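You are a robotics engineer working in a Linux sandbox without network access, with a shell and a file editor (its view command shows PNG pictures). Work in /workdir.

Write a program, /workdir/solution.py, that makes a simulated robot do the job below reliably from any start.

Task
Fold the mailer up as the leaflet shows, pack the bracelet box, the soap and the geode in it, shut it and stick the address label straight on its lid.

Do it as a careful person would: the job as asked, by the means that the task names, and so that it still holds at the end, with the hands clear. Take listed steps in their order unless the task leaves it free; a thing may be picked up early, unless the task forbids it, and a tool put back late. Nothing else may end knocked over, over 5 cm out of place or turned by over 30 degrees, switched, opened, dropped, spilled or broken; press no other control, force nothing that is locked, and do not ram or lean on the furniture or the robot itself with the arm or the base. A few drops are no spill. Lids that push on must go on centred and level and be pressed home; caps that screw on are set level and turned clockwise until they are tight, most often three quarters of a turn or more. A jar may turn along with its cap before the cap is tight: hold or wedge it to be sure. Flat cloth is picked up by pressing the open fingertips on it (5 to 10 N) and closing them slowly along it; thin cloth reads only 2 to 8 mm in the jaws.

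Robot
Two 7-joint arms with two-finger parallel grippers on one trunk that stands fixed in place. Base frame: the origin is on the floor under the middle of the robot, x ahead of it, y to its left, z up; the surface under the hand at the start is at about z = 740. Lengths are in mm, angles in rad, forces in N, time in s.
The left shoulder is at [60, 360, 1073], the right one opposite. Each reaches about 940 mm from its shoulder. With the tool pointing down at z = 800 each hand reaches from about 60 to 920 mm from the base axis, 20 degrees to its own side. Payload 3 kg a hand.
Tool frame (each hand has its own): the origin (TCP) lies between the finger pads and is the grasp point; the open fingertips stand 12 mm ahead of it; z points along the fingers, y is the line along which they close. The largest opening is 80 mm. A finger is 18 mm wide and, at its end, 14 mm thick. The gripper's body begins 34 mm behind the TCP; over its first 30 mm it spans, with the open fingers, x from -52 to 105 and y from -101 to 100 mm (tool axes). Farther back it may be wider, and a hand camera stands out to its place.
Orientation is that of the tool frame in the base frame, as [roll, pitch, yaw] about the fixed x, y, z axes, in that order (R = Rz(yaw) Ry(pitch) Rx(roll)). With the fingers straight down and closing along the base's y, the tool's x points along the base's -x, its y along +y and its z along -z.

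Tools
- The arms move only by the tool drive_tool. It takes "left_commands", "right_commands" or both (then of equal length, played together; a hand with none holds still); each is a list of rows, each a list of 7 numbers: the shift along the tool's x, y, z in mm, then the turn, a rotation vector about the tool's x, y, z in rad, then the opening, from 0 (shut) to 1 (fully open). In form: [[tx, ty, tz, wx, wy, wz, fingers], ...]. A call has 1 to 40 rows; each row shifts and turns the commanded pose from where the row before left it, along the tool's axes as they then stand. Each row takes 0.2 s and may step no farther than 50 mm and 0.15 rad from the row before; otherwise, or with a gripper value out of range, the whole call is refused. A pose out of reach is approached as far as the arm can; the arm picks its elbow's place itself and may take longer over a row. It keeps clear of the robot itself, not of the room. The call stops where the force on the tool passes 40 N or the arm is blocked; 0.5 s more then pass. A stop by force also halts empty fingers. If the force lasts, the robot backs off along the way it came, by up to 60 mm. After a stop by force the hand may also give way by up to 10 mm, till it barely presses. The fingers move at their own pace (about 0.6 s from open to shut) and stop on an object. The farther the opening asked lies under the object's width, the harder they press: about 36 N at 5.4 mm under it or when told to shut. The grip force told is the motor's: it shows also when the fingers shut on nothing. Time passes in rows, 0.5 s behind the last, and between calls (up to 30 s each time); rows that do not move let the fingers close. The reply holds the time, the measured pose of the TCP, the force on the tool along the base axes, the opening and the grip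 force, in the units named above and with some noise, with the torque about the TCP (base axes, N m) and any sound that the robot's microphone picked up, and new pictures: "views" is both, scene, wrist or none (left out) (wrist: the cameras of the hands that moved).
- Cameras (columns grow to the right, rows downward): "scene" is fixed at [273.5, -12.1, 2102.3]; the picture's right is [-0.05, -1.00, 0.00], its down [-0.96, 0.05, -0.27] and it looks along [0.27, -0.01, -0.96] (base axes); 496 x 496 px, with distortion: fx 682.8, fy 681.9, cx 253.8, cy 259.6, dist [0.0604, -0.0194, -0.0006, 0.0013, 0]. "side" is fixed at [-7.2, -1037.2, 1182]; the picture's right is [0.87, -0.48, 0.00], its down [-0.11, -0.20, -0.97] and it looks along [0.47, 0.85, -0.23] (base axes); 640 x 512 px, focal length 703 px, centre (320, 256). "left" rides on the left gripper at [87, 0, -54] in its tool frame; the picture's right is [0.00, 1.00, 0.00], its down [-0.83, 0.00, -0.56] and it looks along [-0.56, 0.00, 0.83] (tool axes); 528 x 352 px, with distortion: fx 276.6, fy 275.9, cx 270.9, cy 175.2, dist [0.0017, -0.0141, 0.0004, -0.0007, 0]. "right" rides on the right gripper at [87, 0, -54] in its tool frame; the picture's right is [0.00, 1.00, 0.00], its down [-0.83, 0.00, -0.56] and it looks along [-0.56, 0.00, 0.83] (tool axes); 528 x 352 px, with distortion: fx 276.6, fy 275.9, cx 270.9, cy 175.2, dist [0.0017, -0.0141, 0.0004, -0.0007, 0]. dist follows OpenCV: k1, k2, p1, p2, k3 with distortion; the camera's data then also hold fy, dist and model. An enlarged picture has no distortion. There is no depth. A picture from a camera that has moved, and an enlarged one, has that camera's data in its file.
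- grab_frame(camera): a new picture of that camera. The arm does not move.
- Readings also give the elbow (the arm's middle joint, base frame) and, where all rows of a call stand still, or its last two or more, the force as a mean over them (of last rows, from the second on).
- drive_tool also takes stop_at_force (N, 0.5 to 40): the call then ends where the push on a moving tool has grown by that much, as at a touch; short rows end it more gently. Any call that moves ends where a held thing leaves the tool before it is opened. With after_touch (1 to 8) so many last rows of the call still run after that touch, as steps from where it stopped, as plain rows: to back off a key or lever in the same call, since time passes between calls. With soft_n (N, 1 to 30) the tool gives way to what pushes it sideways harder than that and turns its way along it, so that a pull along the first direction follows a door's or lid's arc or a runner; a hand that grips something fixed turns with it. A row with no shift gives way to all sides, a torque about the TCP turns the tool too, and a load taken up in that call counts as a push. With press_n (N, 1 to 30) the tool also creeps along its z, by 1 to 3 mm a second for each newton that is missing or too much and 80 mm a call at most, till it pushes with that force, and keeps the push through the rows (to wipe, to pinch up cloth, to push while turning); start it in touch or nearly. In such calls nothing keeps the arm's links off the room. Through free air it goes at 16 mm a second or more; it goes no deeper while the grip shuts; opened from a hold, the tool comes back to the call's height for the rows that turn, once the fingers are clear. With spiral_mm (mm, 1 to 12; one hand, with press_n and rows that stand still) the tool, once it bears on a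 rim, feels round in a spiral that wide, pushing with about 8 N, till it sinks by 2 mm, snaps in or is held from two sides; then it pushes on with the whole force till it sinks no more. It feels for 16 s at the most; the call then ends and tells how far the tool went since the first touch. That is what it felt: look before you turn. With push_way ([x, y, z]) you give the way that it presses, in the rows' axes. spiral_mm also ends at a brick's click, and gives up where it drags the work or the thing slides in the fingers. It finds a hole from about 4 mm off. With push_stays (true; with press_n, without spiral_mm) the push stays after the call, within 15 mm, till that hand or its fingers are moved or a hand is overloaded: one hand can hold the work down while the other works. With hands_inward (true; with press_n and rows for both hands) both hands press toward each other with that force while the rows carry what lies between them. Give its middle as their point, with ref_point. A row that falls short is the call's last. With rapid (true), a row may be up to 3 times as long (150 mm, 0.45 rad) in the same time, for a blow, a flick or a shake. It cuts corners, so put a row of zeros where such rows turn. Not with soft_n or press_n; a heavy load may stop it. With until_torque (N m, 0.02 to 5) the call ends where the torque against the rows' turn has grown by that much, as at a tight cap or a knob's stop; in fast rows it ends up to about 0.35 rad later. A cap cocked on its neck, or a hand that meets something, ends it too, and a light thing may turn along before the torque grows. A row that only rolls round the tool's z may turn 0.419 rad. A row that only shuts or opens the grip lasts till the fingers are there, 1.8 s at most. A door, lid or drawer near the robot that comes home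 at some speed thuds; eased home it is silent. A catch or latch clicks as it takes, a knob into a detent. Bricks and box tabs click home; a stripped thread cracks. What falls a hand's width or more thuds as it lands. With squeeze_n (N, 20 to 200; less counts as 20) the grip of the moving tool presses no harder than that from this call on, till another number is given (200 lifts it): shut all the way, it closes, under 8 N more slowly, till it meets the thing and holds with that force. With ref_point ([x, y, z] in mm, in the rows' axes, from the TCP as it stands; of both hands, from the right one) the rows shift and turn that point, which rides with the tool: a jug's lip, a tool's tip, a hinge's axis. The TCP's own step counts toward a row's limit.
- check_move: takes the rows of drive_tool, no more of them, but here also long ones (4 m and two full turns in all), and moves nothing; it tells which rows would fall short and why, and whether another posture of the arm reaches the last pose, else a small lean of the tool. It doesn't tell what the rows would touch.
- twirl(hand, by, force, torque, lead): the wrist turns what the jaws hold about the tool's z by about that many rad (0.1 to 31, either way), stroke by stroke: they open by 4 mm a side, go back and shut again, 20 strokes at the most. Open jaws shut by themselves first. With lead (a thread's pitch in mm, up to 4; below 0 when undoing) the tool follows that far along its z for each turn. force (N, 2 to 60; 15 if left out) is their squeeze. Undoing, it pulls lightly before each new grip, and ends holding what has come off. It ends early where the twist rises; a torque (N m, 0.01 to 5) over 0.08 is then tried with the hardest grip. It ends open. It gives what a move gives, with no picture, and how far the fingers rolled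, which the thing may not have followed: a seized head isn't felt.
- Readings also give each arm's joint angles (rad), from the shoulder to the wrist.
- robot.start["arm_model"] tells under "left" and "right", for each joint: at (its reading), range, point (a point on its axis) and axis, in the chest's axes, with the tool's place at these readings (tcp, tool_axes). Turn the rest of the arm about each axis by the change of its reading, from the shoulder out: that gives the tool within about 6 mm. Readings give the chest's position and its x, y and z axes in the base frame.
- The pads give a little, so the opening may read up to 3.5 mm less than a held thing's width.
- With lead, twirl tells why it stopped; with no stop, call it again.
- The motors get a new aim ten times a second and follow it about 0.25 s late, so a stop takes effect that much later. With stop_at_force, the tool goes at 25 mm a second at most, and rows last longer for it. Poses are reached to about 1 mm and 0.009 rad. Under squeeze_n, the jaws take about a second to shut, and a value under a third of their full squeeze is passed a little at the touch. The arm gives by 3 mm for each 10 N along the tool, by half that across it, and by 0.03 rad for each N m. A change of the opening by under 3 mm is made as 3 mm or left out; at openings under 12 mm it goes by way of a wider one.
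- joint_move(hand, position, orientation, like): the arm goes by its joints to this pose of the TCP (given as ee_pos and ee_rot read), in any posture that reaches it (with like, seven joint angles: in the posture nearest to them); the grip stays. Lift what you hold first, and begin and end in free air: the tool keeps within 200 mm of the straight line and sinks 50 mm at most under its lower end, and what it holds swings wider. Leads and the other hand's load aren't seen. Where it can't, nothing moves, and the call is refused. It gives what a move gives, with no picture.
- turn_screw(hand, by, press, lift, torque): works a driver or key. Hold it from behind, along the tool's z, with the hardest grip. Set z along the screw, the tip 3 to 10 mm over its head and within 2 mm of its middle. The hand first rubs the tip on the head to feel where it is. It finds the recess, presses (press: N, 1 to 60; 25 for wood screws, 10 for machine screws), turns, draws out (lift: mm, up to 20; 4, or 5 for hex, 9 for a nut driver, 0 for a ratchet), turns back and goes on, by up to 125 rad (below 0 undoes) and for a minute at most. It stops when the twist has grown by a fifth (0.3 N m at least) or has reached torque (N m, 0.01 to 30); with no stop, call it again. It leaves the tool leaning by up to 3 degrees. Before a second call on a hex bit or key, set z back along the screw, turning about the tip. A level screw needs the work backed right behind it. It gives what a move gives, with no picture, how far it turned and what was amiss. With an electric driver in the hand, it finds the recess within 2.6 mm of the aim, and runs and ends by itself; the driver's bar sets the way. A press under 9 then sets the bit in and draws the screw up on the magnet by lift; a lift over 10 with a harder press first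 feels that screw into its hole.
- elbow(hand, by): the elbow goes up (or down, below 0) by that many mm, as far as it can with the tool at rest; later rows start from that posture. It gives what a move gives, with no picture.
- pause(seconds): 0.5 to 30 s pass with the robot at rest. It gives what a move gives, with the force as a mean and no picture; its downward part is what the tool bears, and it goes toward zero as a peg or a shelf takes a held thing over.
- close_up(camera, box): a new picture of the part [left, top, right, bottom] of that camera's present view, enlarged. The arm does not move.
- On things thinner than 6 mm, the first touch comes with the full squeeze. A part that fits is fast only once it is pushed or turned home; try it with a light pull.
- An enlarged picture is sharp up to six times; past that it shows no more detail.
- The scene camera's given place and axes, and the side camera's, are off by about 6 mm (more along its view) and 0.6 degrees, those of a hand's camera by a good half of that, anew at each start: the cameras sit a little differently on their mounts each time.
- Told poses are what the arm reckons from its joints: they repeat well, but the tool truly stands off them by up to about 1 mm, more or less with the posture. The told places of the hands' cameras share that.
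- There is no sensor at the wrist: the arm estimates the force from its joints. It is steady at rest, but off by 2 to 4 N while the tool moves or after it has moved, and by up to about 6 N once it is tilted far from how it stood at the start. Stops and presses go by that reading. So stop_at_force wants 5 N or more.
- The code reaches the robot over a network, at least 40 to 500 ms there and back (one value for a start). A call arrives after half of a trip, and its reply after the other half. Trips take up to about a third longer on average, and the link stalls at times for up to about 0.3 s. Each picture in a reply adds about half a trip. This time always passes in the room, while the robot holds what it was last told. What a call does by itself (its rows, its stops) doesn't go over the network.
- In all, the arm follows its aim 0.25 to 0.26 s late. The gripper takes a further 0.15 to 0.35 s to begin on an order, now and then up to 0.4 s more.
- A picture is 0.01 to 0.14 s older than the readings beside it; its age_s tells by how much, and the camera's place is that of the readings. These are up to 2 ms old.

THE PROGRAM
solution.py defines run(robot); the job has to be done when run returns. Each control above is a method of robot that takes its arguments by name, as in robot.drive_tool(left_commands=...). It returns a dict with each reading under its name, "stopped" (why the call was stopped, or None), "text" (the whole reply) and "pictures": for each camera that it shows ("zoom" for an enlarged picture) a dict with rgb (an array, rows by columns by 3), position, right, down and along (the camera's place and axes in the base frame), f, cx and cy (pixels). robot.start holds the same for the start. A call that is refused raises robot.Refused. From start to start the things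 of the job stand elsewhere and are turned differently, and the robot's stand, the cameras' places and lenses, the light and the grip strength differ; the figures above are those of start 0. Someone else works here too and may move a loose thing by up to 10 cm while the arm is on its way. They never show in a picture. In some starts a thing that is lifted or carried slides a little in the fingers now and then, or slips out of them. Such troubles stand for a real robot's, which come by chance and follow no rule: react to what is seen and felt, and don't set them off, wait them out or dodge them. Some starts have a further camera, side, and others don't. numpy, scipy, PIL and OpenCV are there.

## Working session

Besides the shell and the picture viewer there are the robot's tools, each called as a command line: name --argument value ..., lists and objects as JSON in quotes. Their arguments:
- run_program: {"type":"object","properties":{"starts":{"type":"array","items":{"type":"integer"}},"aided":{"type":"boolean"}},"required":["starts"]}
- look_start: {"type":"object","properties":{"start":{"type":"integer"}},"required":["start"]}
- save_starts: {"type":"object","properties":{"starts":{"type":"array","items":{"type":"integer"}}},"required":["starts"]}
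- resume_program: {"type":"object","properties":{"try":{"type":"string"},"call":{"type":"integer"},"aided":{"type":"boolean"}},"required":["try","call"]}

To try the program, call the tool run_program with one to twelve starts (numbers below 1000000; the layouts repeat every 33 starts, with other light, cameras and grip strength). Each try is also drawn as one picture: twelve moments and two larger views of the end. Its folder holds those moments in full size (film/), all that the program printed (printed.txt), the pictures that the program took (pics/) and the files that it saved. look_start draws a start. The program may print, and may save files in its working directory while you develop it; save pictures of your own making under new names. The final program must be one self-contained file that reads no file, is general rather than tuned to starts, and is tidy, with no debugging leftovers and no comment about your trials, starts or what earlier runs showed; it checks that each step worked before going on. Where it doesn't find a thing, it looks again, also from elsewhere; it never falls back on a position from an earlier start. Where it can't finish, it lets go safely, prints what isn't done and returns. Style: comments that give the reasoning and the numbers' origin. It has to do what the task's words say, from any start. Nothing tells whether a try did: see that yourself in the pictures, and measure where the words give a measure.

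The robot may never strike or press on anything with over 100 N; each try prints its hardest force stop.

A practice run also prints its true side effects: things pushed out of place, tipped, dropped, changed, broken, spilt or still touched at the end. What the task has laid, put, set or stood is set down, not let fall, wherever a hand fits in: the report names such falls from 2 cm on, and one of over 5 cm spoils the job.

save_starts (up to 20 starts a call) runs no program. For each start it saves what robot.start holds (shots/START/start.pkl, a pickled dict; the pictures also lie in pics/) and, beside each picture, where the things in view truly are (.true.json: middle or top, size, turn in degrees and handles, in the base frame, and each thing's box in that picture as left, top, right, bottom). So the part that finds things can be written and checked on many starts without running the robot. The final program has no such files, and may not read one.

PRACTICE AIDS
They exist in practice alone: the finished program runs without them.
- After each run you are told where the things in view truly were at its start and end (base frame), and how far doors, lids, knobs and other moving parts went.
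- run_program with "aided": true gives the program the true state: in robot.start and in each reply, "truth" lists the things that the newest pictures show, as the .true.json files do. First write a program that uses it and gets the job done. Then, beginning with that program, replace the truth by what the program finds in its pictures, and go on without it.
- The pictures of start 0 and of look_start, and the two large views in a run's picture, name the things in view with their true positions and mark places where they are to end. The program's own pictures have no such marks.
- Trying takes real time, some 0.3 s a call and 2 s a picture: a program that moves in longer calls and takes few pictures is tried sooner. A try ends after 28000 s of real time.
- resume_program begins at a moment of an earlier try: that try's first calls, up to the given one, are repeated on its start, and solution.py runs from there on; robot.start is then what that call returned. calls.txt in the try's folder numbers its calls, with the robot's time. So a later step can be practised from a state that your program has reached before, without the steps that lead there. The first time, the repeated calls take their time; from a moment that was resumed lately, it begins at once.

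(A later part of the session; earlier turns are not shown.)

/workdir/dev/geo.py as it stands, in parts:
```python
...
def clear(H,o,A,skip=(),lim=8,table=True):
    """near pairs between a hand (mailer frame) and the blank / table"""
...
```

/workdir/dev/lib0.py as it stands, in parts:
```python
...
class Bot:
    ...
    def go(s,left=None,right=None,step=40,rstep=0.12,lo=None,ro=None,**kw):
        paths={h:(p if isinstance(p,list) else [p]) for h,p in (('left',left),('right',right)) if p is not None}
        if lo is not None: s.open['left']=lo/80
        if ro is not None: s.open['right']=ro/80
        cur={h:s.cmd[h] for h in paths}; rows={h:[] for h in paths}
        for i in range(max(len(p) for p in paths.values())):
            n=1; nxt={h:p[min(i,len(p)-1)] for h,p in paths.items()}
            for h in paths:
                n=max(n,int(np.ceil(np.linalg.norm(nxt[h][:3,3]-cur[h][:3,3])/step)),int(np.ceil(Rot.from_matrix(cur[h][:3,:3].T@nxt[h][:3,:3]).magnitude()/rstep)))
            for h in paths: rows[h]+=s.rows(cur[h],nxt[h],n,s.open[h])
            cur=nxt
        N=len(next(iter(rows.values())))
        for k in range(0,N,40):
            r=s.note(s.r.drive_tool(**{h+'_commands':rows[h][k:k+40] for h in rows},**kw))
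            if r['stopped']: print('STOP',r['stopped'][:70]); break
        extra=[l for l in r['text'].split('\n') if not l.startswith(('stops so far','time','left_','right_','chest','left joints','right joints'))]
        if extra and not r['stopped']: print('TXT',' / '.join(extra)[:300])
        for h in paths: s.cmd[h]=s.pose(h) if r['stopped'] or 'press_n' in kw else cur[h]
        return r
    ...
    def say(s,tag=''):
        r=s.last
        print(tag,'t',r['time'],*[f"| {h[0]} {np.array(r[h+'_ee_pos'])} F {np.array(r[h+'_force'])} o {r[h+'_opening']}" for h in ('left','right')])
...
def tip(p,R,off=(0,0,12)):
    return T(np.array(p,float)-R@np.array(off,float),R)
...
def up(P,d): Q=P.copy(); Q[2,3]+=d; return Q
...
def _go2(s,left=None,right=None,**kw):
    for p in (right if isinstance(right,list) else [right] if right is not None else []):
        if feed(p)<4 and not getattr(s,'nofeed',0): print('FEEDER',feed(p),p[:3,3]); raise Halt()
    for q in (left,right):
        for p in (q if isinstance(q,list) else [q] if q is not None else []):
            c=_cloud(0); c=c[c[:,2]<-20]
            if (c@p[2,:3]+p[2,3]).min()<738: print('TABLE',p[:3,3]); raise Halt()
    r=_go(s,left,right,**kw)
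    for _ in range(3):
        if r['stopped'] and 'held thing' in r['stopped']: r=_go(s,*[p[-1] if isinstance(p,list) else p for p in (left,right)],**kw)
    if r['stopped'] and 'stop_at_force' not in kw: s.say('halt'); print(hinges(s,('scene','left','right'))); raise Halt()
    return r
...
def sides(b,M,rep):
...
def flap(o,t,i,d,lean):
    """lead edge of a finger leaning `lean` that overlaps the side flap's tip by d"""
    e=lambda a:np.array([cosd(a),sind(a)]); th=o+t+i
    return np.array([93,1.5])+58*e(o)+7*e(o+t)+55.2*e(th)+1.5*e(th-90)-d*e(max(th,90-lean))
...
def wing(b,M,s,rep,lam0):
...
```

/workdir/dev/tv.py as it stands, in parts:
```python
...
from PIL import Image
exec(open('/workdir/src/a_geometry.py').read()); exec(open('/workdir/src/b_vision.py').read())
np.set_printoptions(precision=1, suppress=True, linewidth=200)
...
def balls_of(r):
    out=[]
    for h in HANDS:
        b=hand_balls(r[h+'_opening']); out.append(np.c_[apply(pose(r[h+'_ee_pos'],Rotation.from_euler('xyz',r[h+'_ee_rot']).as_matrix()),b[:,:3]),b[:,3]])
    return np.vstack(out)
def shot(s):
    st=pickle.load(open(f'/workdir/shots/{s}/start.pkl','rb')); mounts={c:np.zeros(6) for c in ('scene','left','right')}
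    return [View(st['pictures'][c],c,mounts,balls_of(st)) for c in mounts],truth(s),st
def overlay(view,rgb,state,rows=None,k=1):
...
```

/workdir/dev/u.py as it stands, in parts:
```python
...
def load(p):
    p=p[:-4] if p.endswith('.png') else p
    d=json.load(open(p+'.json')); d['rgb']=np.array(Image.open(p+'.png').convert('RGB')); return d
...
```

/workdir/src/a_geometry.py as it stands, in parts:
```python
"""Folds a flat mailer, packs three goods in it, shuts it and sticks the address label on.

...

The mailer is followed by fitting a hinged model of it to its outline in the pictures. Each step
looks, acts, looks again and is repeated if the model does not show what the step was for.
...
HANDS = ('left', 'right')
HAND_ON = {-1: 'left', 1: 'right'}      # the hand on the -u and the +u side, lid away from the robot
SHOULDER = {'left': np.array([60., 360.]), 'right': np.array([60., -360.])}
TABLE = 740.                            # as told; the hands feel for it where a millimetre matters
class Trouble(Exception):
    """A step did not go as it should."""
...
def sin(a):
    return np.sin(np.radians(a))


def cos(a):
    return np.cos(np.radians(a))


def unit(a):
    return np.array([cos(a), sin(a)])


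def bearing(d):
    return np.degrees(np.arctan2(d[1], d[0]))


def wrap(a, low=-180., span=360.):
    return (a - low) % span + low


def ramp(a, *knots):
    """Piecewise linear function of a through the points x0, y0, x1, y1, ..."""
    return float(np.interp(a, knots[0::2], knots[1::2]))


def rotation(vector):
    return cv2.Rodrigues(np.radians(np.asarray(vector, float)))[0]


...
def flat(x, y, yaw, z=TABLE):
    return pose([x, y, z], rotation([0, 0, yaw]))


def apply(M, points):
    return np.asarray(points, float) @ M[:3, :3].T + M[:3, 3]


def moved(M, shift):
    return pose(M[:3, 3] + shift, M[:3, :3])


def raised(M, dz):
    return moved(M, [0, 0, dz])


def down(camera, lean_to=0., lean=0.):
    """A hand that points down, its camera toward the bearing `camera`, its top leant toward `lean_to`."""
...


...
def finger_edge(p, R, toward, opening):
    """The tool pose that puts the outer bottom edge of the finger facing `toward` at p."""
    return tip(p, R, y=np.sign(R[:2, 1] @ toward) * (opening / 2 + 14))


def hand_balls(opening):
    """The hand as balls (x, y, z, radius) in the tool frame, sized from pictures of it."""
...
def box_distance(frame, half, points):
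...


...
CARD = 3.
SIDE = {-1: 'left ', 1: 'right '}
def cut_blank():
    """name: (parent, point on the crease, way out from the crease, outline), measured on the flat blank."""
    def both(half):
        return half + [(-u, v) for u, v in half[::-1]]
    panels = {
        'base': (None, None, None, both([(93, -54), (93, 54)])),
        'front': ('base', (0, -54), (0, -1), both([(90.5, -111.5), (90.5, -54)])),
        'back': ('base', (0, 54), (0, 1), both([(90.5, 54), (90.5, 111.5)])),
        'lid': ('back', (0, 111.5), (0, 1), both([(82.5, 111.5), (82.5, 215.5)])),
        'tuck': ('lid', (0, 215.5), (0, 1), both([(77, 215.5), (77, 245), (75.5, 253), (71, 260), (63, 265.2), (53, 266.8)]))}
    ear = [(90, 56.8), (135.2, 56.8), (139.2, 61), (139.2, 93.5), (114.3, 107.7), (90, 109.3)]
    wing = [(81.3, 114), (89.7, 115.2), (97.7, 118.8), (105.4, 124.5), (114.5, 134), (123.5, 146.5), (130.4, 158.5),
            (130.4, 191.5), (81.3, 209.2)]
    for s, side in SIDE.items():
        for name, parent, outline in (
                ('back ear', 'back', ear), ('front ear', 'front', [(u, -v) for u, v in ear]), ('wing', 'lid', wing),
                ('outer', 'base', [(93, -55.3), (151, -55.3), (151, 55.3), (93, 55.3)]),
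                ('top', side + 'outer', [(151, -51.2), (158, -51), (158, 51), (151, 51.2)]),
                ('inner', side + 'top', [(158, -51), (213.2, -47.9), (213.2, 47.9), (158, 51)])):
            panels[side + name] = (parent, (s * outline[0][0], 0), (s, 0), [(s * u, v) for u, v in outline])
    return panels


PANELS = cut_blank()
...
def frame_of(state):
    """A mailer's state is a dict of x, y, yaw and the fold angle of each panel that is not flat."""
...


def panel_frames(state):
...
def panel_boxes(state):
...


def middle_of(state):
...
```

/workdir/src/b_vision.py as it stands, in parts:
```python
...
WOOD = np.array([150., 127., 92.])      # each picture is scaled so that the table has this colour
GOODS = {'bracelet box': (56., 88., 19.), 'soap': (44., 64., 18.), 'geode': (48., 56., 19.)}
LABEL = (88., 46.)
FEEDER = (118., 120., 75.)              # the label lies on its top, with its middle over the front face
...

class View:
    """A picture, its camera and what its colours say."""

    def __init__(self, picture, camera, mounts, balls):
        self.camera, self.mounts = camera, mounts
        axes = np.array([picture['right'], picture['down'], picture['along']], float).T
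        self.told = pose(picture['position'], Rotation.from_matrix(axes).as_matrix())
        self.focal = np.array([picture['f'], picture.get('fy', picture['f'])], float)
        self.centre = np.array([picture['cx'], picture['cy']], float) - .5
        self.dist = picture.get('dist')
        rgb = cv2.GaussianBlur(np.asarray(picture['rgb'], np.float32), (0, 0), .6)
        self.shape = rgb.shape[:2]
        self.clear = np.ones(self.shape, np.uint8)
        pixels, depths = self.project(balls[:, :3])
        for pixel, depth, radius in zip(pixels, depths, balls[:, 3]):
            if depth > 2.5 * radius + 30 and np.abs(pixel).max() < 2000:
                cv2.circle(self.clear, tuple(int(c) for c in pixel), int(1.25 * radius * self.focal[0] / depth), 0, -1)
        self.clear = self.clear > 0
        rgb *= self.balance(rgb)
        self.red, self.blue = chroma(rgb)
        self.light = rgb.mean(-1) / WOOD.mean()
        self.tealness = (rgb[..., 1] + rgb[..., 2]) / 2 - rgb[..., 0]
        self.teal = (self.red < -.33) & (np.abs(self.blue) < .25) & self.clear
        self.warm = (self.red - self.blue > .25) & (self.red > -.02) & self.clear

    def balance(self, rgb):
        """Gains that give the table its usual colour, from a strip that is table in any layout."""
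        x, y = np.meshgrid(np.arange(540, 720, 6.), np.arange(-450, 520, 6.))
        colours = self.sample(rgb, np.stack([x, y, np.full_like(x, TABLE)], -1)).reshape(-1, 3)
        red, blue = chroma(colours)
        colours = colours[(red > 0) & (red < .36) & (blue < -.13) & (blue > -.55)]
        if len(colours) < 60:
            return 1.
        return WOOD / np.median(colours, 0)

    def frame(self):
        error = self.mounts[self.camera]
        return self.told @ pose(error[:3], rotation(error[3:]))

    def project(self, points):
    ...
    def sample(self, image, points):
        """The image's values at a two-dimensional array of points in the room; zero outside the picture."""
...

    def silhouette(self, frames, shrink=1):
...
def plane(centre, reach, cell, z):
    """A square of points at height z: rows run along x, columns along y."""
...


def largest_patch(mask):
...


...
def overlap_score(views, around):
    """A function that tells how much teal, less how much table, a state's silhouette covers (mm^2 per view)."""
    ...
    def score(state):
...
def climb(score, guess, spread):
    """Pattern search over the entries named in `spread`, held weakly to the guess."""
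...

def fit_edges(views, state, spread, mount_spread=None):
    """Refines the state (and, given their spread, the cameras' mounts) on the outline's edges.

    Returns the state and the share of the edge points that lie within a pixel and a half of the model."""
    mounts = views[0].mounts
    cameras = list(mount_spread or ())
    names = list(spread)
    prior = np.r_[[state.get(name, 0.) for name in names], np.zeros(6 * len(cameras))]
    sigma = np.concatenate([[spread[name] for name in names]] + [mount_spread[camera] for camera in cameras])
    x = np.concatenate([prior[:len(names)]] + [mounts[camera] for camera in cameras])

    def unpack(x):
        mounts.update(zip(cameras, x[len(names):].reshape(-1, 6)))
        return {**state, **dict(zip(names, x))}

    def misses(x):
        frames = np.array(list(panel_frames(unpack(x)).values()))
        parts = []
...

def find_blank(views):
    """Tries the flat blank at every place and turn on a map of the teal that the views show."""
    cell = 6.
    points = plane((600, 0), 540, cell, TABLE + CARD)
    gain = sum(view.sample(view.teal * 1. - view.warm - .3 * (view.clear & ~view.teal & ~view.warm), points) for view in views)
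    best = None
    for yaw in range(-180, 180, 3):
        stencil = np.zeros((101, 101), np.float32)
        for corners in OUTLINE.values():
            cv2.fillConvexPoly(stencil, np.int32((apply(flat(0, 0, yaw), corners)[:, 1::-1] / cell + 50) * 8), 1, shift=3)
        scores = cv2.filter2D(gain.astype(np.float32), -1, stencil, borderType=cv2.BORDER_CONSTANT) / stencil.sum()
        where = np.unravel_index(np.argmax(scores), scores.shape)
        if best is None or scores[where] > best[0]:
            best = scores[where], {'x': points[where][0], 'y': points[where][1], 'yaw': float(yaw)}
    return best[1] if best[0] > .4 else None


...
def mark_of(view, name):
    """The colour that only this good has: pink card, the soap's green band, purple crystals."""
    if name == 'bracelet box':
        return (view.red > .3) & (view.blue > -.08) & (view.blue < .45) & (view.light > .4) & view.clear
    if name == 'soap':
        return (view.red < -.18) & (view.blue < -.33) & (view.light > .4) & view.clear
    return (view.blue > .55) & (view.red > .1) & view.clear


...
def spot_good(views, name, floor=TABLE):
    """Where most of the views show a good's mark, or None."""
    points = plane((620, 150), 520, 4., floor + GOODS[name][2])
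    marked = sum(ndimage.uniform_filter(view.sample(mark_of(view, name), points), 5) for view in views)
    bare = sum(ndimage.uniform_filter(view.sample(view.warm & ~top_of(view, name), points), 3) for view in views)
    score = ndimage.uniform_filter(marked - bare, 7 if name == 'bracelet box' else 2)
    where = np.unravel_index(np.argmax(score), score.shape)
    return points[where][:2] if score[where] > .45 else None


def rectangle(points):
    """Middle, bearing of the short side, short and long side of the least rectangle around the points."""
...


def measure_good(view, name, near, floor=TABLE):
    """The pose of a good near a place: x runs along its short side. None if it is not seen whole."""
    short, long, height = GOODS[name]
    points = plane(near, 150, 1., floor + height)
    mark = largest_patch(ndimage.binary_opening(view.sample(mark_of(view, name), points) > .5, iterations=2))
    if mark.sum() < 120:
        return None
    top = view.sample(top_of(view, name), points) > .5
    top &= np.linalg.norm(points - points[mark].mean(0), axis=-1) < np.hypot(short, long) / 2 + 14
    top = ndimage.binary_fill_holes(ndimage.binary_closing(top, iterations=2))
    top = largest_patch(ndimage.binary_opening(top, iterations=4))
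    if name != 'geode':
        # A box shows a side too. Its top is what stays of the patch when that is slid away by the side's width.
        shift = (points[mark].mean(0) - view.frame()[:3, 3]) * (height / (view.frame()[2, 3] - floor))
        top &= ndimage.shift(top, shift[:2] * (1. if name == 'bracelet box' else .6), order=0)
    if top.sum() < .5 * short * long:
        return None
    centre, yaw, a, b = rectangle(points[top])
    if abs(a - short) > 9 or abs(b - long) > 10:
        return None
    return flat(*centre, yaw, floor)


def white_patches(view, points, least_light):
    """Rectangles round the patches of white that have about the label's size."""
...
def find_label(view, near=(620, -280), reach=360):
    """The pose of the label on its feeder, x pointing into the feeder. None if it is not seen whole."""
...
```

```bash
cd /workdir/src; python3 - <<'E'
s=open('b_vision.py').read()
s=s.replace("(view.red < -.18) & (view.blue < -.33) & (view.light > .4)","(view.red < -.07) & (view.blue < -.22) & (view.light > .4)")
s=s.replace("""    where = np.unravel_index(np.argmax(score), score.shape)
    return points[where][:2] if score[where] > .45 else None
""","""    return points[largest_patch(score > .7 * score.max())].mean(0)[:2] if score.max() > .45 else None
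""")
s=s.replace("""    centre, yaw, a, b = rectangle(points[top])
    if abs(a - short) > 9 or abs(b - long) > 10:
        return None
""","""    centre, yaw, a, b = rectangle(points[top])
    if abs(a - short) > 9 or abs(b - long) > 10:
        return None
    if name == 'geode':
        # An uneven stone sits still in the jaws where it is narrowest.
        yaw = min(range(-90, 90, 2), key=lambda turn: np.ptp(points[top][:, :2] @ unit(turn)))
""")
s=s.replace('''def find_blank(views):''','''def agreement(views, state):
    """How well the state's silhouette and the teal around it coincide (0 to 1), over all views."""
    frames = panel_frames(state)
    shared = either = 0
    for view in views:
        covered = view.silhouette(frames) > 0
        labels = ndimage.label(view.teal)[0]
        teal = np.isin(labels, np.unique(labels[covered & view.teal]))
        shared += (covered & teal).sum()
        either += (teal | covered & view.warm).sum()
    return shared / max(either, 1)


def find_blank(views):''')
open('b_vision.py','w').write(s)
E
cat > c_motion.py <<'E'
# ---------------------------------------------------------------- the room

class Room:
    """What is known to stand on the table, and how far a hand is from it."""
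    CELL = 5.
    GRID = plane((650, 0), 760, CELL, TABLE)
    CLUTTER_HEIGHT = 250.               # taken for whatever hides the table and is not part of the job

    def __init__(self):
        self.mailer = None
        self.label = None
        self.goods = {}
        self.edge = None
        self.clutter = None

    def chart(self, views):
        """Finds the table's front edge and how far each place is from where no view shows bare table."""
        x, y = self.GRID[..., 0], self.GRID[..., 1]
        bare = np.zeros(x.shape, bool)
        for view in views:
            wood = (view.red > .04) & (view.red < .27) & (view.blue < -.13) & (view.blue > -.55) & (view.light > .25)
            bare |= view.sample((wood & view.clear) | view.teal, self.GRID) > .5
        share = ndimage.minimum_filter1d(bare[:, (y[0] > -200) & (y[0] < 450)].mean(1), 13, origin=-6)
        self.edge = float(x[np.argmax(share > .6), 0])
        for centre, radius in [(good[:2, 3], 75) for good in self.goods.values()] + [(self.feeder()[0][:2, 3], 135)]:
            bare |= np.hypot(x - centre[0], y - centre[1]) < radius
        bare |= (x < self.edge + 25) | (y < self.label[1, 3]) & (x < self.label[0, 3] + 120)
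        hidden = ndimage.binary_opening(~ndimage.binary_opening(bare, iterations=2), iterations=2)
        self.clutter = ndimage.distance_transform_edt(~hidden) * self.CELL

    def feeder(self):
        """The feeder's box, lengthened by the label that stands out of it."""
        overhang = LABEL[1] / 2
        return (self.label @ pose([(FEEDER[0] - overhang) / 2, 0, -FEEDER[2] / 2]),
                np.array([FEEDER[0] + overhang, FEEDER[1], FEEDER[2]]) / 2)

    def fixed_gaps(self, points):
        """Distances from the things that must stay where they are."""
        gaps = np.full(points.shape[:-1], 1e3)
        if self.label is not None:
            gaps = box_distance(*self.feeder(), points)
        if self.clutter is not None:
            cells = np.clip(np.rint((points[..., :2] - self.GRID[0, 0, :2]) / self.CELL).astype(int), 0, len(self.GRID) - 1)
            over = np.maximum(points[..., 2] - TABLE - self.CLUTTER_HEIGHT, 0)
            gaps = np.minimum(gaps, np.hypot(self.clutter[cells[..., 0], cells[..., 1]], over))
        return gaps

    def goods_gaps(self, points, but=None):
        gaps = np.full(points.shape[:-1], 1e3)
        for name, frame in self.goods.items():
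            if name != but:
                half = np.array(GOODS[name]) / 2
                gaps = np.minimum(gaps, box_distance(raised(frame, half[2]), half, points))
        return gaps

    def gaps(self, balls):
        """The least distance from anything, for each set of balls."""
        points = balls[..., :3]
        gaps = np.minimum.reduce([self.fixed_gaps(points), self.goods_gaps(points), points[..., 2] - TABLE])
        for frame, half in panel_boxes(self.mailer) if self.mailer else ():
            gaps = np.minimum(gaps, box_distance(frame, half, points))
        return (gaps - balls[..., 3]).min(-1)


def balls_at(P, opening, load=None):
    balls = hand_balls(opening) if load is None else np.vstack([hand_balls(opening), load])
    return np.c_[apply(P, balls[:, :3]), balls[:, 3]]


def gaps_between(a, b):
    apart = np.linalg.norm(a[..., :, None, :3] - b[..., None, :, :3], axis=-1)
    return (apart - a[..., :, None, 3] - b[..., None, :, 3]).min((-1, -2))


# ---------------------------------------------------------------- the arms

def turn_between(A, B):
    return Rotation.from_matrix(A[:3, :3].T @ B[:3, :3]).as_rotvec()


def blend(hand, A, B):
    """Poses from A to B, 12 mm and 2.5 degrees apart at most, rolling the way that the wrist can."""
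    def parts(P):
        top = -P[:3, 2]
        lean = np.degrees(np.arccos(np.clip(top[2], -1, 1))) * np.r_[unit(bearing(top) + 90), 0]
        camera = bearing(rotation(-lean) @ P[:3, 0])
        return np.r_[P[:3, 3], lean, wrap(camera, -40 if hand == 'left' else 40)]     # the last joint's range
    a, b = parts(A), parts(B)
    count = max(np.linalg.norm(b[:3] - a[:3]) / 12, (np.linalg.norm(b[3:6] - a[3:6]) + abs(b[6] - a[6])) / 2.5, 1)
    return [pose(p[:3], rotation(p[3:6]) @ down(p[6])) for p in np.linspace(a, b, int(np.ceil(count)) + 1)[1:]]


class Arms:
    """Drives the hands: along given paths for the work, round obstacles in between."""

    def __init__(self, robot, room):
        self.robot, self.room = robot, room
        self.readings = dict(robot.start)
        self.jaws = {hand: min(80., self.opening(hand)) for hand in HANDS}
        self.aim = {hand: self.pose(hand) for hand in HANDS}
        self.load = dict.fromkeys(HANDS)            # balls round what a hand carries
        self.clicks = 0

    def pose(self, hand):
        return pose(self.readings[hand + '_ee_pos'], Rotation.from_euler('xyz', self.readings[hand + '_ee_rot']).as_matrix())

    def opening(self, hand):
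        return float(self.readings[hand + '_opening'])

    def give(self, hand):
        """How far the hand is held off its aim: the arm yields by about 0.4 mm for each newton."""
        return self.pose(hand)[:3, 3] - self.aim[hand][:3, 3]

    def balls(self, hand):
        return balls_at(self.pose(hand), self.opening(hand), self.load[hand])

    def note(self, reply):
        self.readings.update(reply)
        self.clicks += sum(line.count('click') for line in reply['text'].splitlines() if line.startswith('heard'))
        return reply

    def pause(self, seconds):
        self.note(self.robot.pause(seconds=seconds))

    def play(self, tracks, **options):
        """Sends one (pose, opening) for each row. Returns whether a held thing left the fingers."""
        length = max(len(track) for track in tracks.values())
        for first in range(0, length, 40):
            commands = {}
            for hand, track in tracks.items():
                rows = commands[hand + '_commands'] = []
                for index in range(first, min(first + 40, length)):
                    P, self.jaws[hand] = track[min(index, len(track) - 1)]
                    A, self.aim[hand] = self.aim[hand], P
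                    rows.append([float(c) for c in (*A[:3, :3].T @ (P[:3, 3] - A[:3, 3]), *turn_between(A, P), self.jaws[hand] / 80)])
            stopped = self.note(self.robot.drive_tool(**commands, **options))['stopped']
            if stopped:
                self.aim.update({hand: self.pose(hand) for hand in tracks})
                if 'held thing' in stopped:
                    return True
                raise Trouble(stopped)
        return False

    def move(self, paths, step=10., jaws=None, **options):
        """Straight through the given poses, `step` mm a row, the hands keeping pace with each other."""
        paths = {hand: path if isinstance(path, list) else [path] for hand, path in paths.items()}
        jaws = {**self.jaws, **(jaws or {})}
        tracks = {hand: [] for hand in paths}
        at = dict(self.aim)
        for index in range(max(map(len, paths.values()))):
            to = {hand: path[min(index, len(path) - 1)] for hand, path in paths.items()}
            count = int(np.ceil(max(max(np.linalg.norm(to[hand][:3, 3] - at[hand][:3, 3]) / step,
                                        np.linalg.norm(turn_between(at[hand], to[hand])) / .1, 1) for hand in paths)))
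            for hand in paths:
                A, shift, turn = at[hand], to[hand][:3, 3] - at[hand][:3, 3], np.degrees(turn_between(at[hand], to[hand]))
                tracks[hand] += [(pose(A[:3, 3] + t * shift, A[:3, :3] @ rotation(t * turn)), jaws[hand])
                                 for t in np.arange(1, count + 1) / count]
            at = to
        if self.play(tracks, **options):
            # Card that slides out from between the fingers ends a call as a dropped thing does.
            if any(self.load[hand] is not None for hand in paths):
                raise Trouble('the thing slipped out of the fingers')
            self.move(at, step, jaws, **options)

    def grip(self, hand, opening, **options):
        self.move({hand: self.aim[hand]}, jaws={hand: opening}, **options)

    def land(self, places, depth):
        """Comes down on the places, slowly at the end since the arm stops late, and aims `depth` below them."""
        self.move({hand: raised(P, 5) for hand, P in places.items()}, 8)
        self.move({hand: raised(P, -depth) for hand, P in places.items()}, 1.5)

    def feel(self, places):
        """Touches down on the places and returns by how much each lies higher than thought."""
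        self.land(places, 2.5)
        for _ in range(2):
            short = {hand: raised(self.aim[hand], -1.5) for hand in places if self.give(hand)[2] < 1.2}
            if short:
                self.move(short, 1.5)
        return {hand: self.pose(hand)[2, 3] - P[2, 3] for hand, P in places.items()}

    def route(self, hand, goal, opening, other=None):
        """Rows to the goal: straight if that is clear, else up, across and down. None if no way is clear."""
        start, before = self.aim[hand], self.jaws[hand]
        outward = np.array([0, 1. if hand == 'left' else -1., 0])

        def gaps(track):
            balls = np.array([balls_at(P, jaws, self.load[hand]) for P, jaws in track])
            return np.minimum(self.room.gaps(balls), 1e3 if other is None else gaps_between(balls, other))
        ends = gaps([(start, before), (goal, opening)])
        best = None
        for aside, rise in [(0, None)] + [(aside, rise) for aside in (0, 130) for rise in (0, 40, 80, 130, 190, 260)]:
            a, b = (P if rise is None else raised(P, max(start[2, 3], goal[2, 3]) + rise - P[2, 3]) for P in (start, goal))
            across = [a, moved(a, aside * outward), moved(b, aside * outward), b] if aside else [a, b]
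            legs = [blend(hand, start, a), [P for A, B in zip(across, across[1:]) for P in blend(hand, A, B)], blend(hand, b, goal)]
            track = [(P, jaws) for leg, jaws in zip(legs, (before, opening, opening)) for P in leg]
            # 25 mm are kept where possible; near its ends the way may be as tight as they are.
            need = np.repeat([min(25, ends[0] - 3), 25, min(25, ends[1] - 3)], [len(leg) for leg in legs])
            index = np.arange(len(track))
            need = np.minimum.reduce([need, ends[0] - 3 + 3 * index, ends[1] - 3 + 3 * index[::-1]])
            found = gaps(track)
            slack = (found - need).min()
            if best is None or slack > best[0]:
                best = slack, track, found
            if slack >= 0:
                break
        _, track, found = best
        if found.min() < min(2, ends.min() - 3):
            return None
        # A stop takes 0.25 s to act: 12 mm a row keeps a blow small; three times that only far from everything.
        near = ndimage.minimum_filter1d(found, 5) < 55
        return [row for index, row in enumerate(track) if near[index] or index % 3 == 2 or index >= len(track) - 2]

    def travel(self, goals, jaws=None):
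        """Takes the hands through free air to their goals, and there to a fraction of a millimetre."""
        jaws = {**self.jaws, **(jaws or {})}
        if len(goals) == 2:
            tracks = {hand: self.route(hand, goals[hand], jaws[hand]) for hand in HANDS}
            if all(tracks.values()):
                length = max(map(len, tracks.values()))
                apart = gaps_between(*(np.array([balls_at(*tracks[hand][min(index, len(tracks[hand]) - 1)], self.load[hand])
                                                 for index in range(length)]) for hand in HANDS))
                if apart.min() > min(45, apart[0] - 3, apart[-1] - 3):
                    return self.arrive(tracks)
        blocked = {hand: gaps_between(balls_at(goal, jaws[hand]), self.balls(opposite(hand))) for hand, goal in goals.items()}
        for hand in sorted(goals, key=blocked.get, reverse=True):
            track = self.route(hand, goals[hand], jaws[hand], self.balls(opposite(hand)))
            if track is None:
                raise Trouble(f'no clear way for the {hand} hand')
            self.arrive({hand: track})

    def arrive(self, tracks):
        """Plays the tracks, then counts on from where the hands truly are, so that the arm's standing error drops out."""
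        if self.play(tracks):
            raise Trouble('the thing slipped out of the fingers')
        for attempt in range(3):
            self.aim.update({hand: self.pose(hand) for hand in tracks})
            off = {hand: max(np.linalg.norm(self.aim[hand][:3, 3] - track[-1][0][:3, 3]),
                             200 * np.linalg.norm(turn_between(self.aim[hand], track[-1][0]))) for hand, track in tracks.items()}
            if max(off.values()) < 5:
                return
            if max(off.values()) > 60 or attempt == 2:
                raise Trouble(f'the {max(off, key=off.get)} hand did not reach its place')
            self.move({hand: track[-1][0] for hand, track in tracks.items()}, 8)

    def withdraw(self):
        """Lets go of any card and draws both hands back along their fingers."""
        self.pause(.5)
        for hand in HANDS:
            self.aim[hand] = self.pose(hand)
            if self.room.gaps(self.balls(hand)) < 30:
                if self.load[hand] is None and 1 < self.opening(hand) < 20:
                    self.grip(hand, 30.)
                self.move({hand: raised(self.aim[hand] @ pose([0, 0, -45]), 10)}, 5)
                self.aim[hand] = self.pose(hand)


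def opposite(hand):
    return HANDS[hand == 'left']


def camera_pose(target, side, elevation, distance):
    """The tool pose whose camera looks at the target from the bearing `side`."""
    R = down(side, side, 56 - elevation)            # the camera looks 34 degrees off the fingers' line
    eye = np.asarray(target) + distance * np.r_[cos(elevation) * unit(side), sin(elevation)]
    return pose(eye - R @ [87, 0, -54], R)


E
cat > d_plan.py <<'E'
# ---------------------------------------------------------------- hand poses in the mailer's frame

LID_CREASE = np.array([54., 59.])       # (v, z) of the lid's crease once the back wall stands
LID_TOP = 60.5
LID_LENGTH, TUCK_LENGTH, WALL_LENGTH = 104., 51.3, 57.5
LABEL_PLACE = np.array([12., 2.])       # the leaflet shows the label a little right of the lid's middle


def holding(v, toward, lean):
    """Open fingertips on the flat card at v, the hand leant out of the way toward +v or -v."""
    return tip([0, v, CARD], down(90 * toward, 90 * toward, lean), x=8)


def underneath(v, z, toward, lean):
    """The upper edge of open fingertips at (v, z), reaching in under a panel from +v or -v."""
    return tip([0, v, z], down(90 * toward, 90 * toward, lean), x=-8)


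def at_edge(crease, way, length, angle, push, opening):
    """A finger's flat side against the cut edge of a panel that stands at `angle`, aimed `push` into it."""
    radius = length - push
    point = [25, crease + way * (radius * cos(angle) + .9 * sin(angle)), CARD / 2 + radius * sin(angle) - .9 * cos(angle)]
    return finger_edge(point, down(180), [0, -way], opening)


def under_front(angle, lean, overlap, length=WALL_LENGTH):
    """Fingers under the front wall, `overlap` past its edge."""
    edge = np.array([-54 - length * cos(angle) - 1.5 * sin(angle), 1.5 + length * sin(angle) - 1.5 * cos(angle)])
    slope = max(angle, 90 - lean)
    return underneath(*(edge + overlap * np.array([cos(slope), -sin(slope)])), -1, lean)


def under_back(angle, radius, most=50):
    """Fingers at an angle and radius about the back wall's crease, leant as far as the camera clears the table."""
    height = radius * sin(angle)
    return underneath(54 + radius * cos(angle), height, 1, min(most, ramp(height, 11, 24, 45, 43, 58, 50)))


def at_ear(s, t, angle, gap=0.):
    """Closed fingers behind an ear (s: side, t: 1 back, -1 front). Behind a back ear they dodge the lid's wing."""
    if t > 0:
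        camera, lean_to, lean, z, offset = (np.interp(angle, (0, 45, 90, 135), values) for values in (
            (-45, -60, -75, -90), (-25, -30, -50, -70), (40, 38, 25, 25), (34, 34, 30, 22), (21, 16, 16, 15)))
    else:
        camera, lean_to, lean, z, offset = -90, 0, 12, ramp(angle, 0, 33, 135, 30), ramp(angle, 0, 15, 45, 17, 135, 15)
    if s < 0:
        camera, lean_to = 180 - camera, 180 - lean_to
    point = np.array([90, 54 + .14 * z]) + 38 * unit(-angle) + (offset + gap) * unit(90 - angle)
    return tip([s * point[0], t * point[1], z], down(camera, lean_to, lean))


def beside_flap(s, u, z, lean=0., opening=80., v=0.):
    """The inward finger's outer edge at (u, z) on side s, the hand leant outward."""
    return finger_edge([s * u, v, z], down(-90, 90 - 90 * s, lean), [-s, 0], opening)


def past_flap_tip(outer, top, inner, overlap, lean):
    """(u, z) of a finger that lies against a side flap with these folds, `overlap` past its tip."""
    total = outer + top + inner
    return (np.array([93, 1.5]) + 58 * unit(outer) + 7 * unit(outer + top) + 55.2 * unit(total)
            + 1.5 * unit(total - 90) - overlap * unit(max(total, 90 - lean)))


def at_wing(s, angle, gap=0.):
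    """Closed fingers, coming from the side, with their corner 37 mm out on a wing of the upright lid."""
    radius = ramp(angle, 0, 36, 30, 30, 60, 26, 90, 27, 120, 36, 150, 41)
    offset = ramp(angle, 0, 15.5, 30, 14, 60, 9, 90, 3, 120, 9, 150, 14) + gap
    point = np.array([81.3, 56]) + radius * unit(-angle) + offset * unit(90 - angle)
    return tip([s * point[0], point[1], 122], down(90 - 90 * s, 90 - 90 * s, 70))


def astride_nose(rise, tuck, opening=None, lean=None):
    """One fingertip on the lid, which stands `rise` over shut, and one on the tuck flap. Also gives the opening."""
    def way(angle):
        return unit(180 - angle)
    on_lid = LID_CREASE + 75 * way(rise) + 1.5 * way(rise + 90)
    on_tuck = LID_CREASE + LID_LENGTH * way(rise) + 22 * way(rise - tuck) + 1.5 * way(rise - tuck + 90)
    opening = np.linalg.norm(on_lid - on_tuck) if opening is None else opening
    lean = bearing(on_lid - on_tuck) if lean is None else lean
    return tip([0, *(on_lid - opening / 2 * unit(lean))], down(0, -90, lean)), opening


def laying_label(height, back=0.):
    """The right hand with the label's corner `height` over the lid and its far end at its place."""
    u = LABEL_PLACE[0] - LABEL[0] / 2 + np.sqrt(76 ** 2 - height ** 2) + back       # 76 mm stand out of the fingers
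    return tip([u, LABEL_PLACE[1] - 19, LID_TOP + height], down(-90, 0, 59))


# ---------------------------------------------------------------- where to work

def stance(poses, outline):
    return np.vstack([balls_at(P, opening) for P, opening in poses] + [np.c_[outline, np.zeros(len(outline))]])


# The farthest that hands and card stand out while the front and back walls are folded (lid to the left) ...
WALL_STANCE = stance([(at_edge(-54, -1, WALL_LENGTH, 0, -8, 0), 0), (under_front(17, 26, 8, 72), 80),
                      (under_front(70, 35, 10, 75), 80), (at_edge(215.5, 1, TUCK_LENGTH, 0, -8, 80), 80),
                      (underneath(285, 12, 1, 24), 80)], BLANK_POINTS)
# ... and from then on (lid away from the robot), with the circle that the side flaps sweep in the turn between.
BOX_STANCE = stance([(P, opening) for s in SIDE for P, opening in (
    (moved(at_ear(s, 1, 0, 16), [25 * s, 0, 0]), 0), (at_ear(s, 1, 45), 0), (beside_flap(s, 224, 0), 80),
    (beside_flap(s, 218, 45, 15, v=-14), 80), (moved(at_wing(s, 0, 15), [40 * s, 0, 0]), 0))] + [(laying_label(18, 40), 13)],
    [[*(222 * unit(a)), 0] for a in (*range(-10, 110, 6), *range(170, 290, 6))])


def stance_gap(room, balls, frame):
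    return (room.fixed_gaps(apply(frame, balls[:, :3])) - balls[:, 3]).min()


def work_place(room, balls, yaw, liked_y, ys):
    """The place on the table, within both arms' reach, that leaves the stance the most room."""
    nearest = max(470., room.edge + 75)
    liked_x = np.clip(room.edge + 130, 520, 570)

    def worth(place):
        gap = stance_gap(room, balls, flat(*place, yaw))
        return min(gap, 20) + .25 * min(gap, 45) - .05 * abs(place[0] - liked_x) - .04 * abs(place[1] - liked_y)
    x, y = max(((x, y) for x in np.arange(nearest, max(nearest, 610) + 1, 10) for y in ys), key=worth)
    return {'x': x, 'y': float(y), 'yaw': float(yaw)}


def squeezes(sector):
    """Pairs of points on opposite edges (right hand's, left hand's) for a blank turned near `sector`."""
    if sector % 180:
        pairs = [((u, v), (-u, v)) for u, v in ((139.2, 78), (213.2, 0), (130.4, 175), (139.2, -78))]
    else:
        pairs = [((u, -111.5), (u, 266.8)) for u in (28, -28)]
    return [pair if sector in (-90, 0) else pair[::-1] for pair in pairs]


def squeezing(pair, sector, push):
    """Both hands' closed fingers on the table with their flat sides against a pair of edges."""
    across = np.subtract(pair[1], pair[0]) / np.linalg.norm(np.subtract(pair[1], pair[0]))
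    return {hand: tip([*(point + s * across * (14 - push)), 0], down(180 - sector))
            for hand, point, s in (('right', pair[0], -1), ('left', pair[1], 1))}


def between(a, b, count):
    """Frames of a blank that slides and turns about its centre of area from state a to state b."""
    centre = np.array([0, 60., 0])
    start, end = (apply(frame_of(state), centre) for state in (a, b))
    turn = wrap(b['yaw'] - a['yaw'])
    return [flat(*(start + t * (end - start))[:2], a['yaw'] + t * turn) @ pose(-centre) for t in np.linspace(0, 1, count)]


def slide_cost(room, frames, sector, pair, mind_goods):
    hands = squeezing(pair, sector, -8)
    balls = stance([(P, 0) for P in hands.values()], BLANK_POINTS[::2])
    points = np.array([apply(frame, balls[:, :3]) for frame in frames])
    gaps = np.minimum(room.fixed_gaps(points), room.goods_gaps(points)) if mind_goods else room.fixed_gaps(points)
    margins = [(gaps - balls[:, 3]).min(1), np.array([apply(frame, [0, 60, 0])[0] for frame in frames]) - room.edge - 35]
    for hand, P in hands.items():
        fingers = np.array([(frame @ P)[:2, 3] for frame in frames])
        # Fingers stay on the table, in front of the trunk and within the 814 mm that an upright hand reaches.
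        margins += [fingers[:, 0] - room.edge + 5, fingers[:, 0] - 310, 800 - np.linalg.norm(fingers - SHOULDER[hand], axis=1)]
    margins = np.array(margins)
    return (np.maximum(30 - margins, 0) ** 2 + 30 * np.maximum(6 - margins, 0) ** 2).sum(0).mean()


def plan_slides(room, start, goal, mind_goods=True):
    """Slides (sector, pair of edges, end state) that take the flat blank to the goal, a quarter turn at most each."""
    yaw = wrap(start['yaw'])
    sign = int(np.sign(yaw))
    sectors = [sign * turn for turn in range(90 * int(np.ceil(max(abs(yaw) - 58, 0) / 90)), -1, -90)]

    def leg(a, b, sector, count):
        frames = between(a, b, count)
        cost, pair = min((slide_cost(room, frames, sector, pair, mind_goods) + 10 * rank, pair)
                         for rank, pair in enumerate(squeezes(sector)))
        return cost + .002 * ((a['x'] - b['x']) ** 2 + (a['y'] - b['y']) ** 2), pair

    ways = [(0., start, [])]
    for sector in sectors:
        stops = [goal]
        if sector:
            stops = [{'x': x, 'y': y, 'yaw': sector - sign * turn} for turn in (35, 45, 55)
                     for x in room.edge + np.arange(60, 320, 30) for y in np.arange(-160., 240, 30)]
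            stops = sorted(stops, key=lambda stop: leg(stop, stop, sector, 1)[0] + leg(stop, stop, sector - sign * 90, 1)[0] + .001 * sum(
                (stop[k] - end[k]) ** 2 for k in 'xy' for end in (start, goal)))[:14]
        reached = []
        for stop in stops:
            options = [(cost, slides, leg(at, stop, sector, 9)) for cost, at, slides in ways]
            cost, slides, (more, pair) = min(options, key=lambda option: option[0] + option[2][0])
            reached.append((cost + more, stop, slides + [(sector, pair, stop)]))
        ways = reached
    return ways[0][2]


def ground_in_use(room, slides, walls_at, box_at):
    """Distance of each place of the room's grid from where card or a low part of a hand will pass."""
    used = np.zeros(room.GRID.shape[:2], np.uint8)

    def mark(frame, balls):
        cells = (apply(frame, balls[:, :3])[:, 1::-1] - room.GRID[0, 0, 1::-1]) / room.CELL
        cv2.fillConvexPoly(used, cv2.convexHull(np.int32(cells[balls[:, 3] == 0])), 1)
        for cell, ball in zip(cells, balls):
            if ball[2] - ball[3] < 32:
                cv2.circle(used, tuple(int(c) for c in cell), int(ball[3] / room.CELL + 1), 1, -1)
    at = room.mailer
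    mark(frame_of(at), stance([], BLANK_POINTS))
    for sector, pair, stop in slides:
        for frame in between(at, stop, 9):
            mark(frame, stance([(P, 0) for P in squeezing(pair, sector, -10).values()], BLANK_POINTS))
        at = stop
    mark(frame_of(walls_at), WALL_STANCE)
    mark(frame_of(box_at), BOX_STANCE)
    return ndimage.distance_transform_edt(used == 0) * room.CELL


def parking_place(room, name, in_use):
    """Bare table out of the work's way, well within the left arm's reach and clear of the other goods."""
    points = room.GRID
    reach = np.linalg.norm(points[..., :2] - SHOULDER['left'], axis=-1)
    radius = np.hypot(*GOODS[name][:2]) / 2
    margin = np.minimum.reduce([
        in_use - radius, room.fixed_gaps(points) - 100, room.goods_gaps(points, name) - radius - 15,
        points[..., 0] - room.edge - radius + 10, 780 - reach, points[..., 0] - 330])
    worth = np.minimum(margin, 30) - .01 * np.linalg.norm(points[..., :2] - room.goods[name][:2, 3], axis=-1)
    return points[np.unravel_index(np.argmax(worth), worth.shape)][:2]


E
cd ..; python3 - <<'E'
import json,glob
for s in (0,3,4):
  for f in glob.glob(f'shots/{s}/pics/*true.json'):
    j=json.load(open(f)); 
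    for t in (j if isinstance(j,list) else j['things']):
        if t['name'] in('leaflet','red candle'): print(s,t['name'],t['centre'],t['size'],t['foot_top_z'],t['tilt']); break
E
```

```text
4 leaflet [810.0, -45.0, 873.0] [420.0, 193.0, 265.0] [740.0, 1005.0] 0
4 leaflet [810.0, -45.0, 873.0] [420.0, 193.0, 265.0] [740.0, 1005.0] 0
4 leaflet [810.0, -45.0, 873.0] [420.0, 193.0, 265.0] [740.0, 1005.0] 0
4 leaflet [810.0, -45.0, 873.0] [420.0, 193.0, 265.0] [740.0, 1005.0] 0
```

```bash
cd /workdir/src; python3 - <<'E'
s=open('b_vision.py').read()
s=s.replace('''class View:
    """A picture, its camera and what its colours say."""

    def __init__(self, picture, camera, mounts, balls):
        self.camera, self.mounts = camera, mounts
''','''class Camera:
    """What is learnt about a camera: how far it sits off its told place and axes, and its colour cast."""

    def __init__(self, name):
        self.name = name
        self.spread = np.array([6, 6, 10, .6, .6, .6] if name == 'scene' else [3.5, 3.5, 3.5, .35, .35, .35])    # as told
        self.error = np.zeros(6)
        self.gain = 1.


class View:
    """A picture, its camera and what its colours say. `balls` cover the hands, which hide what is behind them."""

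    def __init__(self, picture, camera, balls):
        self.camera = camera
''')
s=s.replace("rgb *= self.balance(rgb)","self.balance(rgb)\n        rgb *= camera.gain")
s=s.replace('''        """Gains that give the table its usual colour, from a strip that is table in any layout."""''','''        """Sets the camera's gains so that the wood in the middle of the table has its usual colour."""''')
s=s.replace('''        if len(colours) < 60:
            return 1.
        return WOOD / np.median(colours, 0)
''','''        if len(colours) > 500:
            self.camera.gain = WOOD / np.median(colours, 0)
''')
s=s.replace("        error = self.mounts[self.camera]\n        return self.told @ pose(error[:3], rotation(error[3:]))","        return self.told @ pose(self.camera.error[:3], rotation(self.camera.error[3:]))")
s=s.replace("(self.red - self.blue > .25) & (self.red > -.02) & self.clear","(self.red - self.blue > .22) & (self.red > -.02) & (self.blue < -.06) & self.clear")
s=s.replace('''def fit_edges(views, state, spread, mount_spread=None):
    """Refines the state (and, given their spread, the cameras' mounts) on the outline's edges.
''','''def fit_edges(views, state, spread, cameras=()):
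    """Refines the entries of the state named in `spread`, and the given cameras' errors, on the outline's edges.
''')
s=s.replace("    mounts = views[0].mounts\n    cameras = list(mount_spread or ())\n","")
s=s.replace("[mount_spread[camera] for camera in cameras]","[camera.spread for camera in cameras]").replace("[mounts[camera] for camera in cameras]","[camera.error for camera in cameras]")
s=s.replace("        mounts.update(zip(cameras, x[len(names):].reshape(-1, 6)))\n","        for camera, error in zip(cameras, x[len(names):].reshape(-1, 6)):\n            camera.error = error\n")
s=s.replace('''def find_blank(views):''','''def follow(views, guesses, spread):
    """The mailer's state, searched near the guesses and, if it may have moved, around them. None if nothing fits."""
    score = overlap_score(views, middle_of(guesses[0]))
    for wide in (False, True):
        if wide and 'x' in spread:
            steps = np.arange(-150, 151, 30)
            guesses = sorted(({**guess, 'x': guess['x'] + x, 'y': guess['y'] + y, 'yaw': guess['yaw'] + turn} for guess in guesses
                              for x in steps for y in steps for turn in range(-45, 46, 15)), key=score)[-3:]
        scaled = {name: size * (2.5 if wide else 1) for name, size in spread.items()}
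        state = max((climb(score, guess, scaled) for guess in guesses), key=lambda found: found[1])[0]
        state, share = fit_edges(views, state, spread)
        if share > .5 and agreement(views, state) > .85:
            return state
    return None


def find_blank(views):''')
open('b_vision.py','w').write(s)
s=open('../dev/tv.py').read()
s=s.replace("mounts={c:np.zeros(6) for c in ('scene','left','right')}","mounts=[Camera(c) for c in ('scene','left','right')]").replace("View(st['pictures'][c],c,mounts,balls_of(st))","View(st['pictures'][c.name],c,balls_of(st))")
s=s.replace("exec(open('/workdir/src/a_geometry.py').read()); exec(open('/workdir/src/b_vision.py').read())","for _f in sorted(glob.glob('/workdir/src/[a-f]_*.py')): exec(compile(open(_f).read(),_f,'exec'))")
open('../dev/tv.py','w').write(s)
s=open('c_motion.py').read()
s=s[:s.index('def camera_pose')]+'''def camera_pose(hand, target, side, elevation, distance):
    """The tool pose whose camera looks at the target from the bearing `side`, or as nearly so as the arm allows."""
    eye = np.asarray(target) + distance * np.r_[cos(elevation) * unit(side), sin(elevation)]
    eye[0] = max(eye[0], 300)                       # in front of the chest
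    arm = eye[:2] - SHOULDER[hand]
    eye[:2] -= arm * max(0, 1 - 650 / np.linalg.norm(arm))
    side, elevation = bearing(eye - target), bearing([np.linalg.norm((eye - target)[:2]), eye[2] - target[2]])
    R = down(side, side, 56 - elevation)            # the camera looks 34 degrees off the fingers' line
    return pose(eye - R @ [87, 0, -54], R)


'''
open('c_motion.py','w').write(s)
E
cat > e_steps.py <<'E'
# ---------------------------------------------------------------- the job

OUTWARD = {'left': 1, 'right': -1}      # each hand's own side along the robot's y
PACKING = (('bracelet box', -35., CARD), ('geode', 38., CARD), ('soap', -35., CARD + GOODS['bracelet box'][2]))
GOODS_GRIP = 20.                        # N, the least there is: the bracelet box is a light carton


class Job:
    """The steps of the leaflet.

    A crease springs back to about 0.6 of the angle it was held at for five seconds, so whatever is to stand
    square is folded to 140 degrees or more. The box weighs little and follows any finger that slides on it,
    so one hand holds it while the other folds, or the two push against each other."""

    def __init__(self, robot):
        self.robot = robot
        self.room = Room()
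        self.arms = Arms(robot, self.room)
        self.cameras = {name: Camera(name) for name in ('scene', *HANDS)}
        self.overview = self.walls_at = self.box_at = self.before = None
        self.loose = set()              # the creases whose angles are followed in the pictures
        self.done = set()

    # ------------------------------------------------------------ looking

    def frame(self):
        return frame_of(self.room.mailer)

    def angle(self, name):
        return self.room.mailer.get(name, 0.)

    def expect(self, changes):
        """Notes what a move should have done. The next look weighs that against the state before it."""
        self.before = self.before or self.room.mailer
        self.room.mailer = {**self.room.mailer, **changes}
        self.loose |= set(changes) & set(PANELS)

    def view(self, camera, around=None):
        """A new picture; for the scene camera, of the 700 mm around a place if one is given."""
        if around is None:
            picture = self.robot.grab_frame(camera=camera)['pictures'][camera]
        else:
            pixel, depth = self.overview.project(around)
            size = np.array(self.overview.shape[::-1]) - 1
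            half = min(350 * self.overview.focal[0] / depth, size.min() / 2)
            pixel = np.clip(pixel, half, size - half)
            picture = self.robot.close_up(camera=camera, box=[int(c) for c in (*pixel - half, *pixel + half)])['pictures']['zoom']
        return View(picture, self.cameras[camera], np.vstack([self.arms.balls(hand) for hand in HANDS]))

    def stand_by(self, hands=HANDS, turn=105., elevation=46.):
        """Takes the hands to where their cameras see the whole mailer, each from its own side."""
        target = middle_of(self.room.mailer) * [1, 1, 0] + [0, 0, TABLE + 45]
        self.arms.travel({hand: camera_pose(hand, target, OUTWARD[hand] * turn, elevation, 420) for hand in hands},
                         {hand: 80. for hand in hands if self.arms.load[hand] is None})

    def look(self, hands=HANDS, held=False):
        """Measures the mailer anew. Where the other hand holds it, only its folds can have changed."""
        spread = {**dict.fromkeys(sorted(self.loose), 12.), **({} if held else {'x': 12., 'y': 12., 'yaw': 5.})}
        for turn, elevation in ((105, 46), (135, 55), (85, 58)):
            self.stand_by(hands, turn, elevation)
            views = [self.view('scene', middle_of(self.room.mailer))] + [self.view(hand) for hand in hands]
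            guesses = [self.room.mailer] + [self.before] * bool(self.before)
            if not self.loose:
                guesses += filter(None, [find_blank(views)])
            state = follow(views, guesses, spread)
            if state:
                self.room.mailer, self.before = state, None
                return views
        raise Trouble('the mailer is not seen as it should be')

    def scan(self):
        """Pictures of the whole table, each set from elsewhere than the last."""
        for x, y, turn in ((430, 330, 180), (420, 180, 200), (520, 470, 150), (600, 260, 180)):
            self.arms.travel({hand: tip([x, OUTWARD[hand] * y, TABLE + 320], down(OUTWARD[hand] * turn)) for hand in HANDS},
                             dict.fromkeys(HANDS, 80.))
            yield [self.view(camera) for camera in self.cameras]

    def note_good(self, name, views):
        place = spot_good(views, name)
        if place is not None:
            seen = [frame for frame in (measure_good(view, name, place) for view in views[::-1]) if frame is not None]
            self.room.goods[name] = seen[0] if seen else flat(*place, 0)
        return place is not None

    def survey(self, attempt):
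        """Finds everything, and corrects the cameras' places on the flat blank, seen from several sides."""
        room, cameras = self.room, list(self.cameras.values())
        spread = {'x': 20., 'y': 20., 'yaw': 5.}
        for views in self.scan():
            self.overview = views[0]
            blank = find_blank(views)
            if blank:
                break
        else:
            raise Trouble('the mailer is not found')
        room.mailer = fit_edges(views, blank, spread, cameras)[0]
        for hands, turn, elevation in ((['left'], 185, 66), (['left'], 130, 55), (['right'], 185, 66), (['right'], 130, 55), (HANDS, 82, 46)):
            self.stand_by(hands, turn, elevation)
            views += [self.view(hand) for hand in hands]
        views.append(self.view('scene'))
        room.mailer = fit_edges(views, room.mailer, spread, cameras)[0]
        if min(agreement([view], room.mailer) for view in views[3:]) < .85:
            raise Trouble('the mailer moved while it was being measured')
        scans = self.scan()
        while True:
            labels = [label for label in map(find_label, views) if label is not None]
            if all([self.note_good(name, views) for name in GOODS]) and labels:
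                break
            more = next(scans, None)
            if more is None:
                raise Trouble('not all of the goods and the label are found')
            views += more
        room.label = labels[0]
        room.chart(views)
        self.walls_at = work_place(room, WALL_STANCE, 0, -70, range(-130, 150, 10))
        self.box_at = work_place(room, BOX_STANCE, -90, 30, range(-30, 180, 10))
        return True

    # ------------------------------------------------------------ the goods

    def grasp_of(self, name, good):
        """The pose and opening with the most room around the fingers, across the good's short side."""
        inside = self.in_box(good)
        arm = good[:2, 3] - SHOULDER['left']
        lean = ramp(np.linalg.norm(arm), 770, 0, 815, 8, 900, 28)       # leaning back gains reach
        options = []
        for camera in bearing(good[:, 0]) + np.array([90, 270]):
            for spare in (22, 12):
                P = tip([*good[:2, 3], TABLE + (17.5 if inside else 9)], down(camera, bearing(-arm), lean))
                balls = balls_at(P, GOODS[name][0] + spare)
                gap = (np.minimum(self.room.goods_gaps(balls[:, :3], name), self.room.fixed_gaps(balls[:, :3])) - balls[:, 3]).min()
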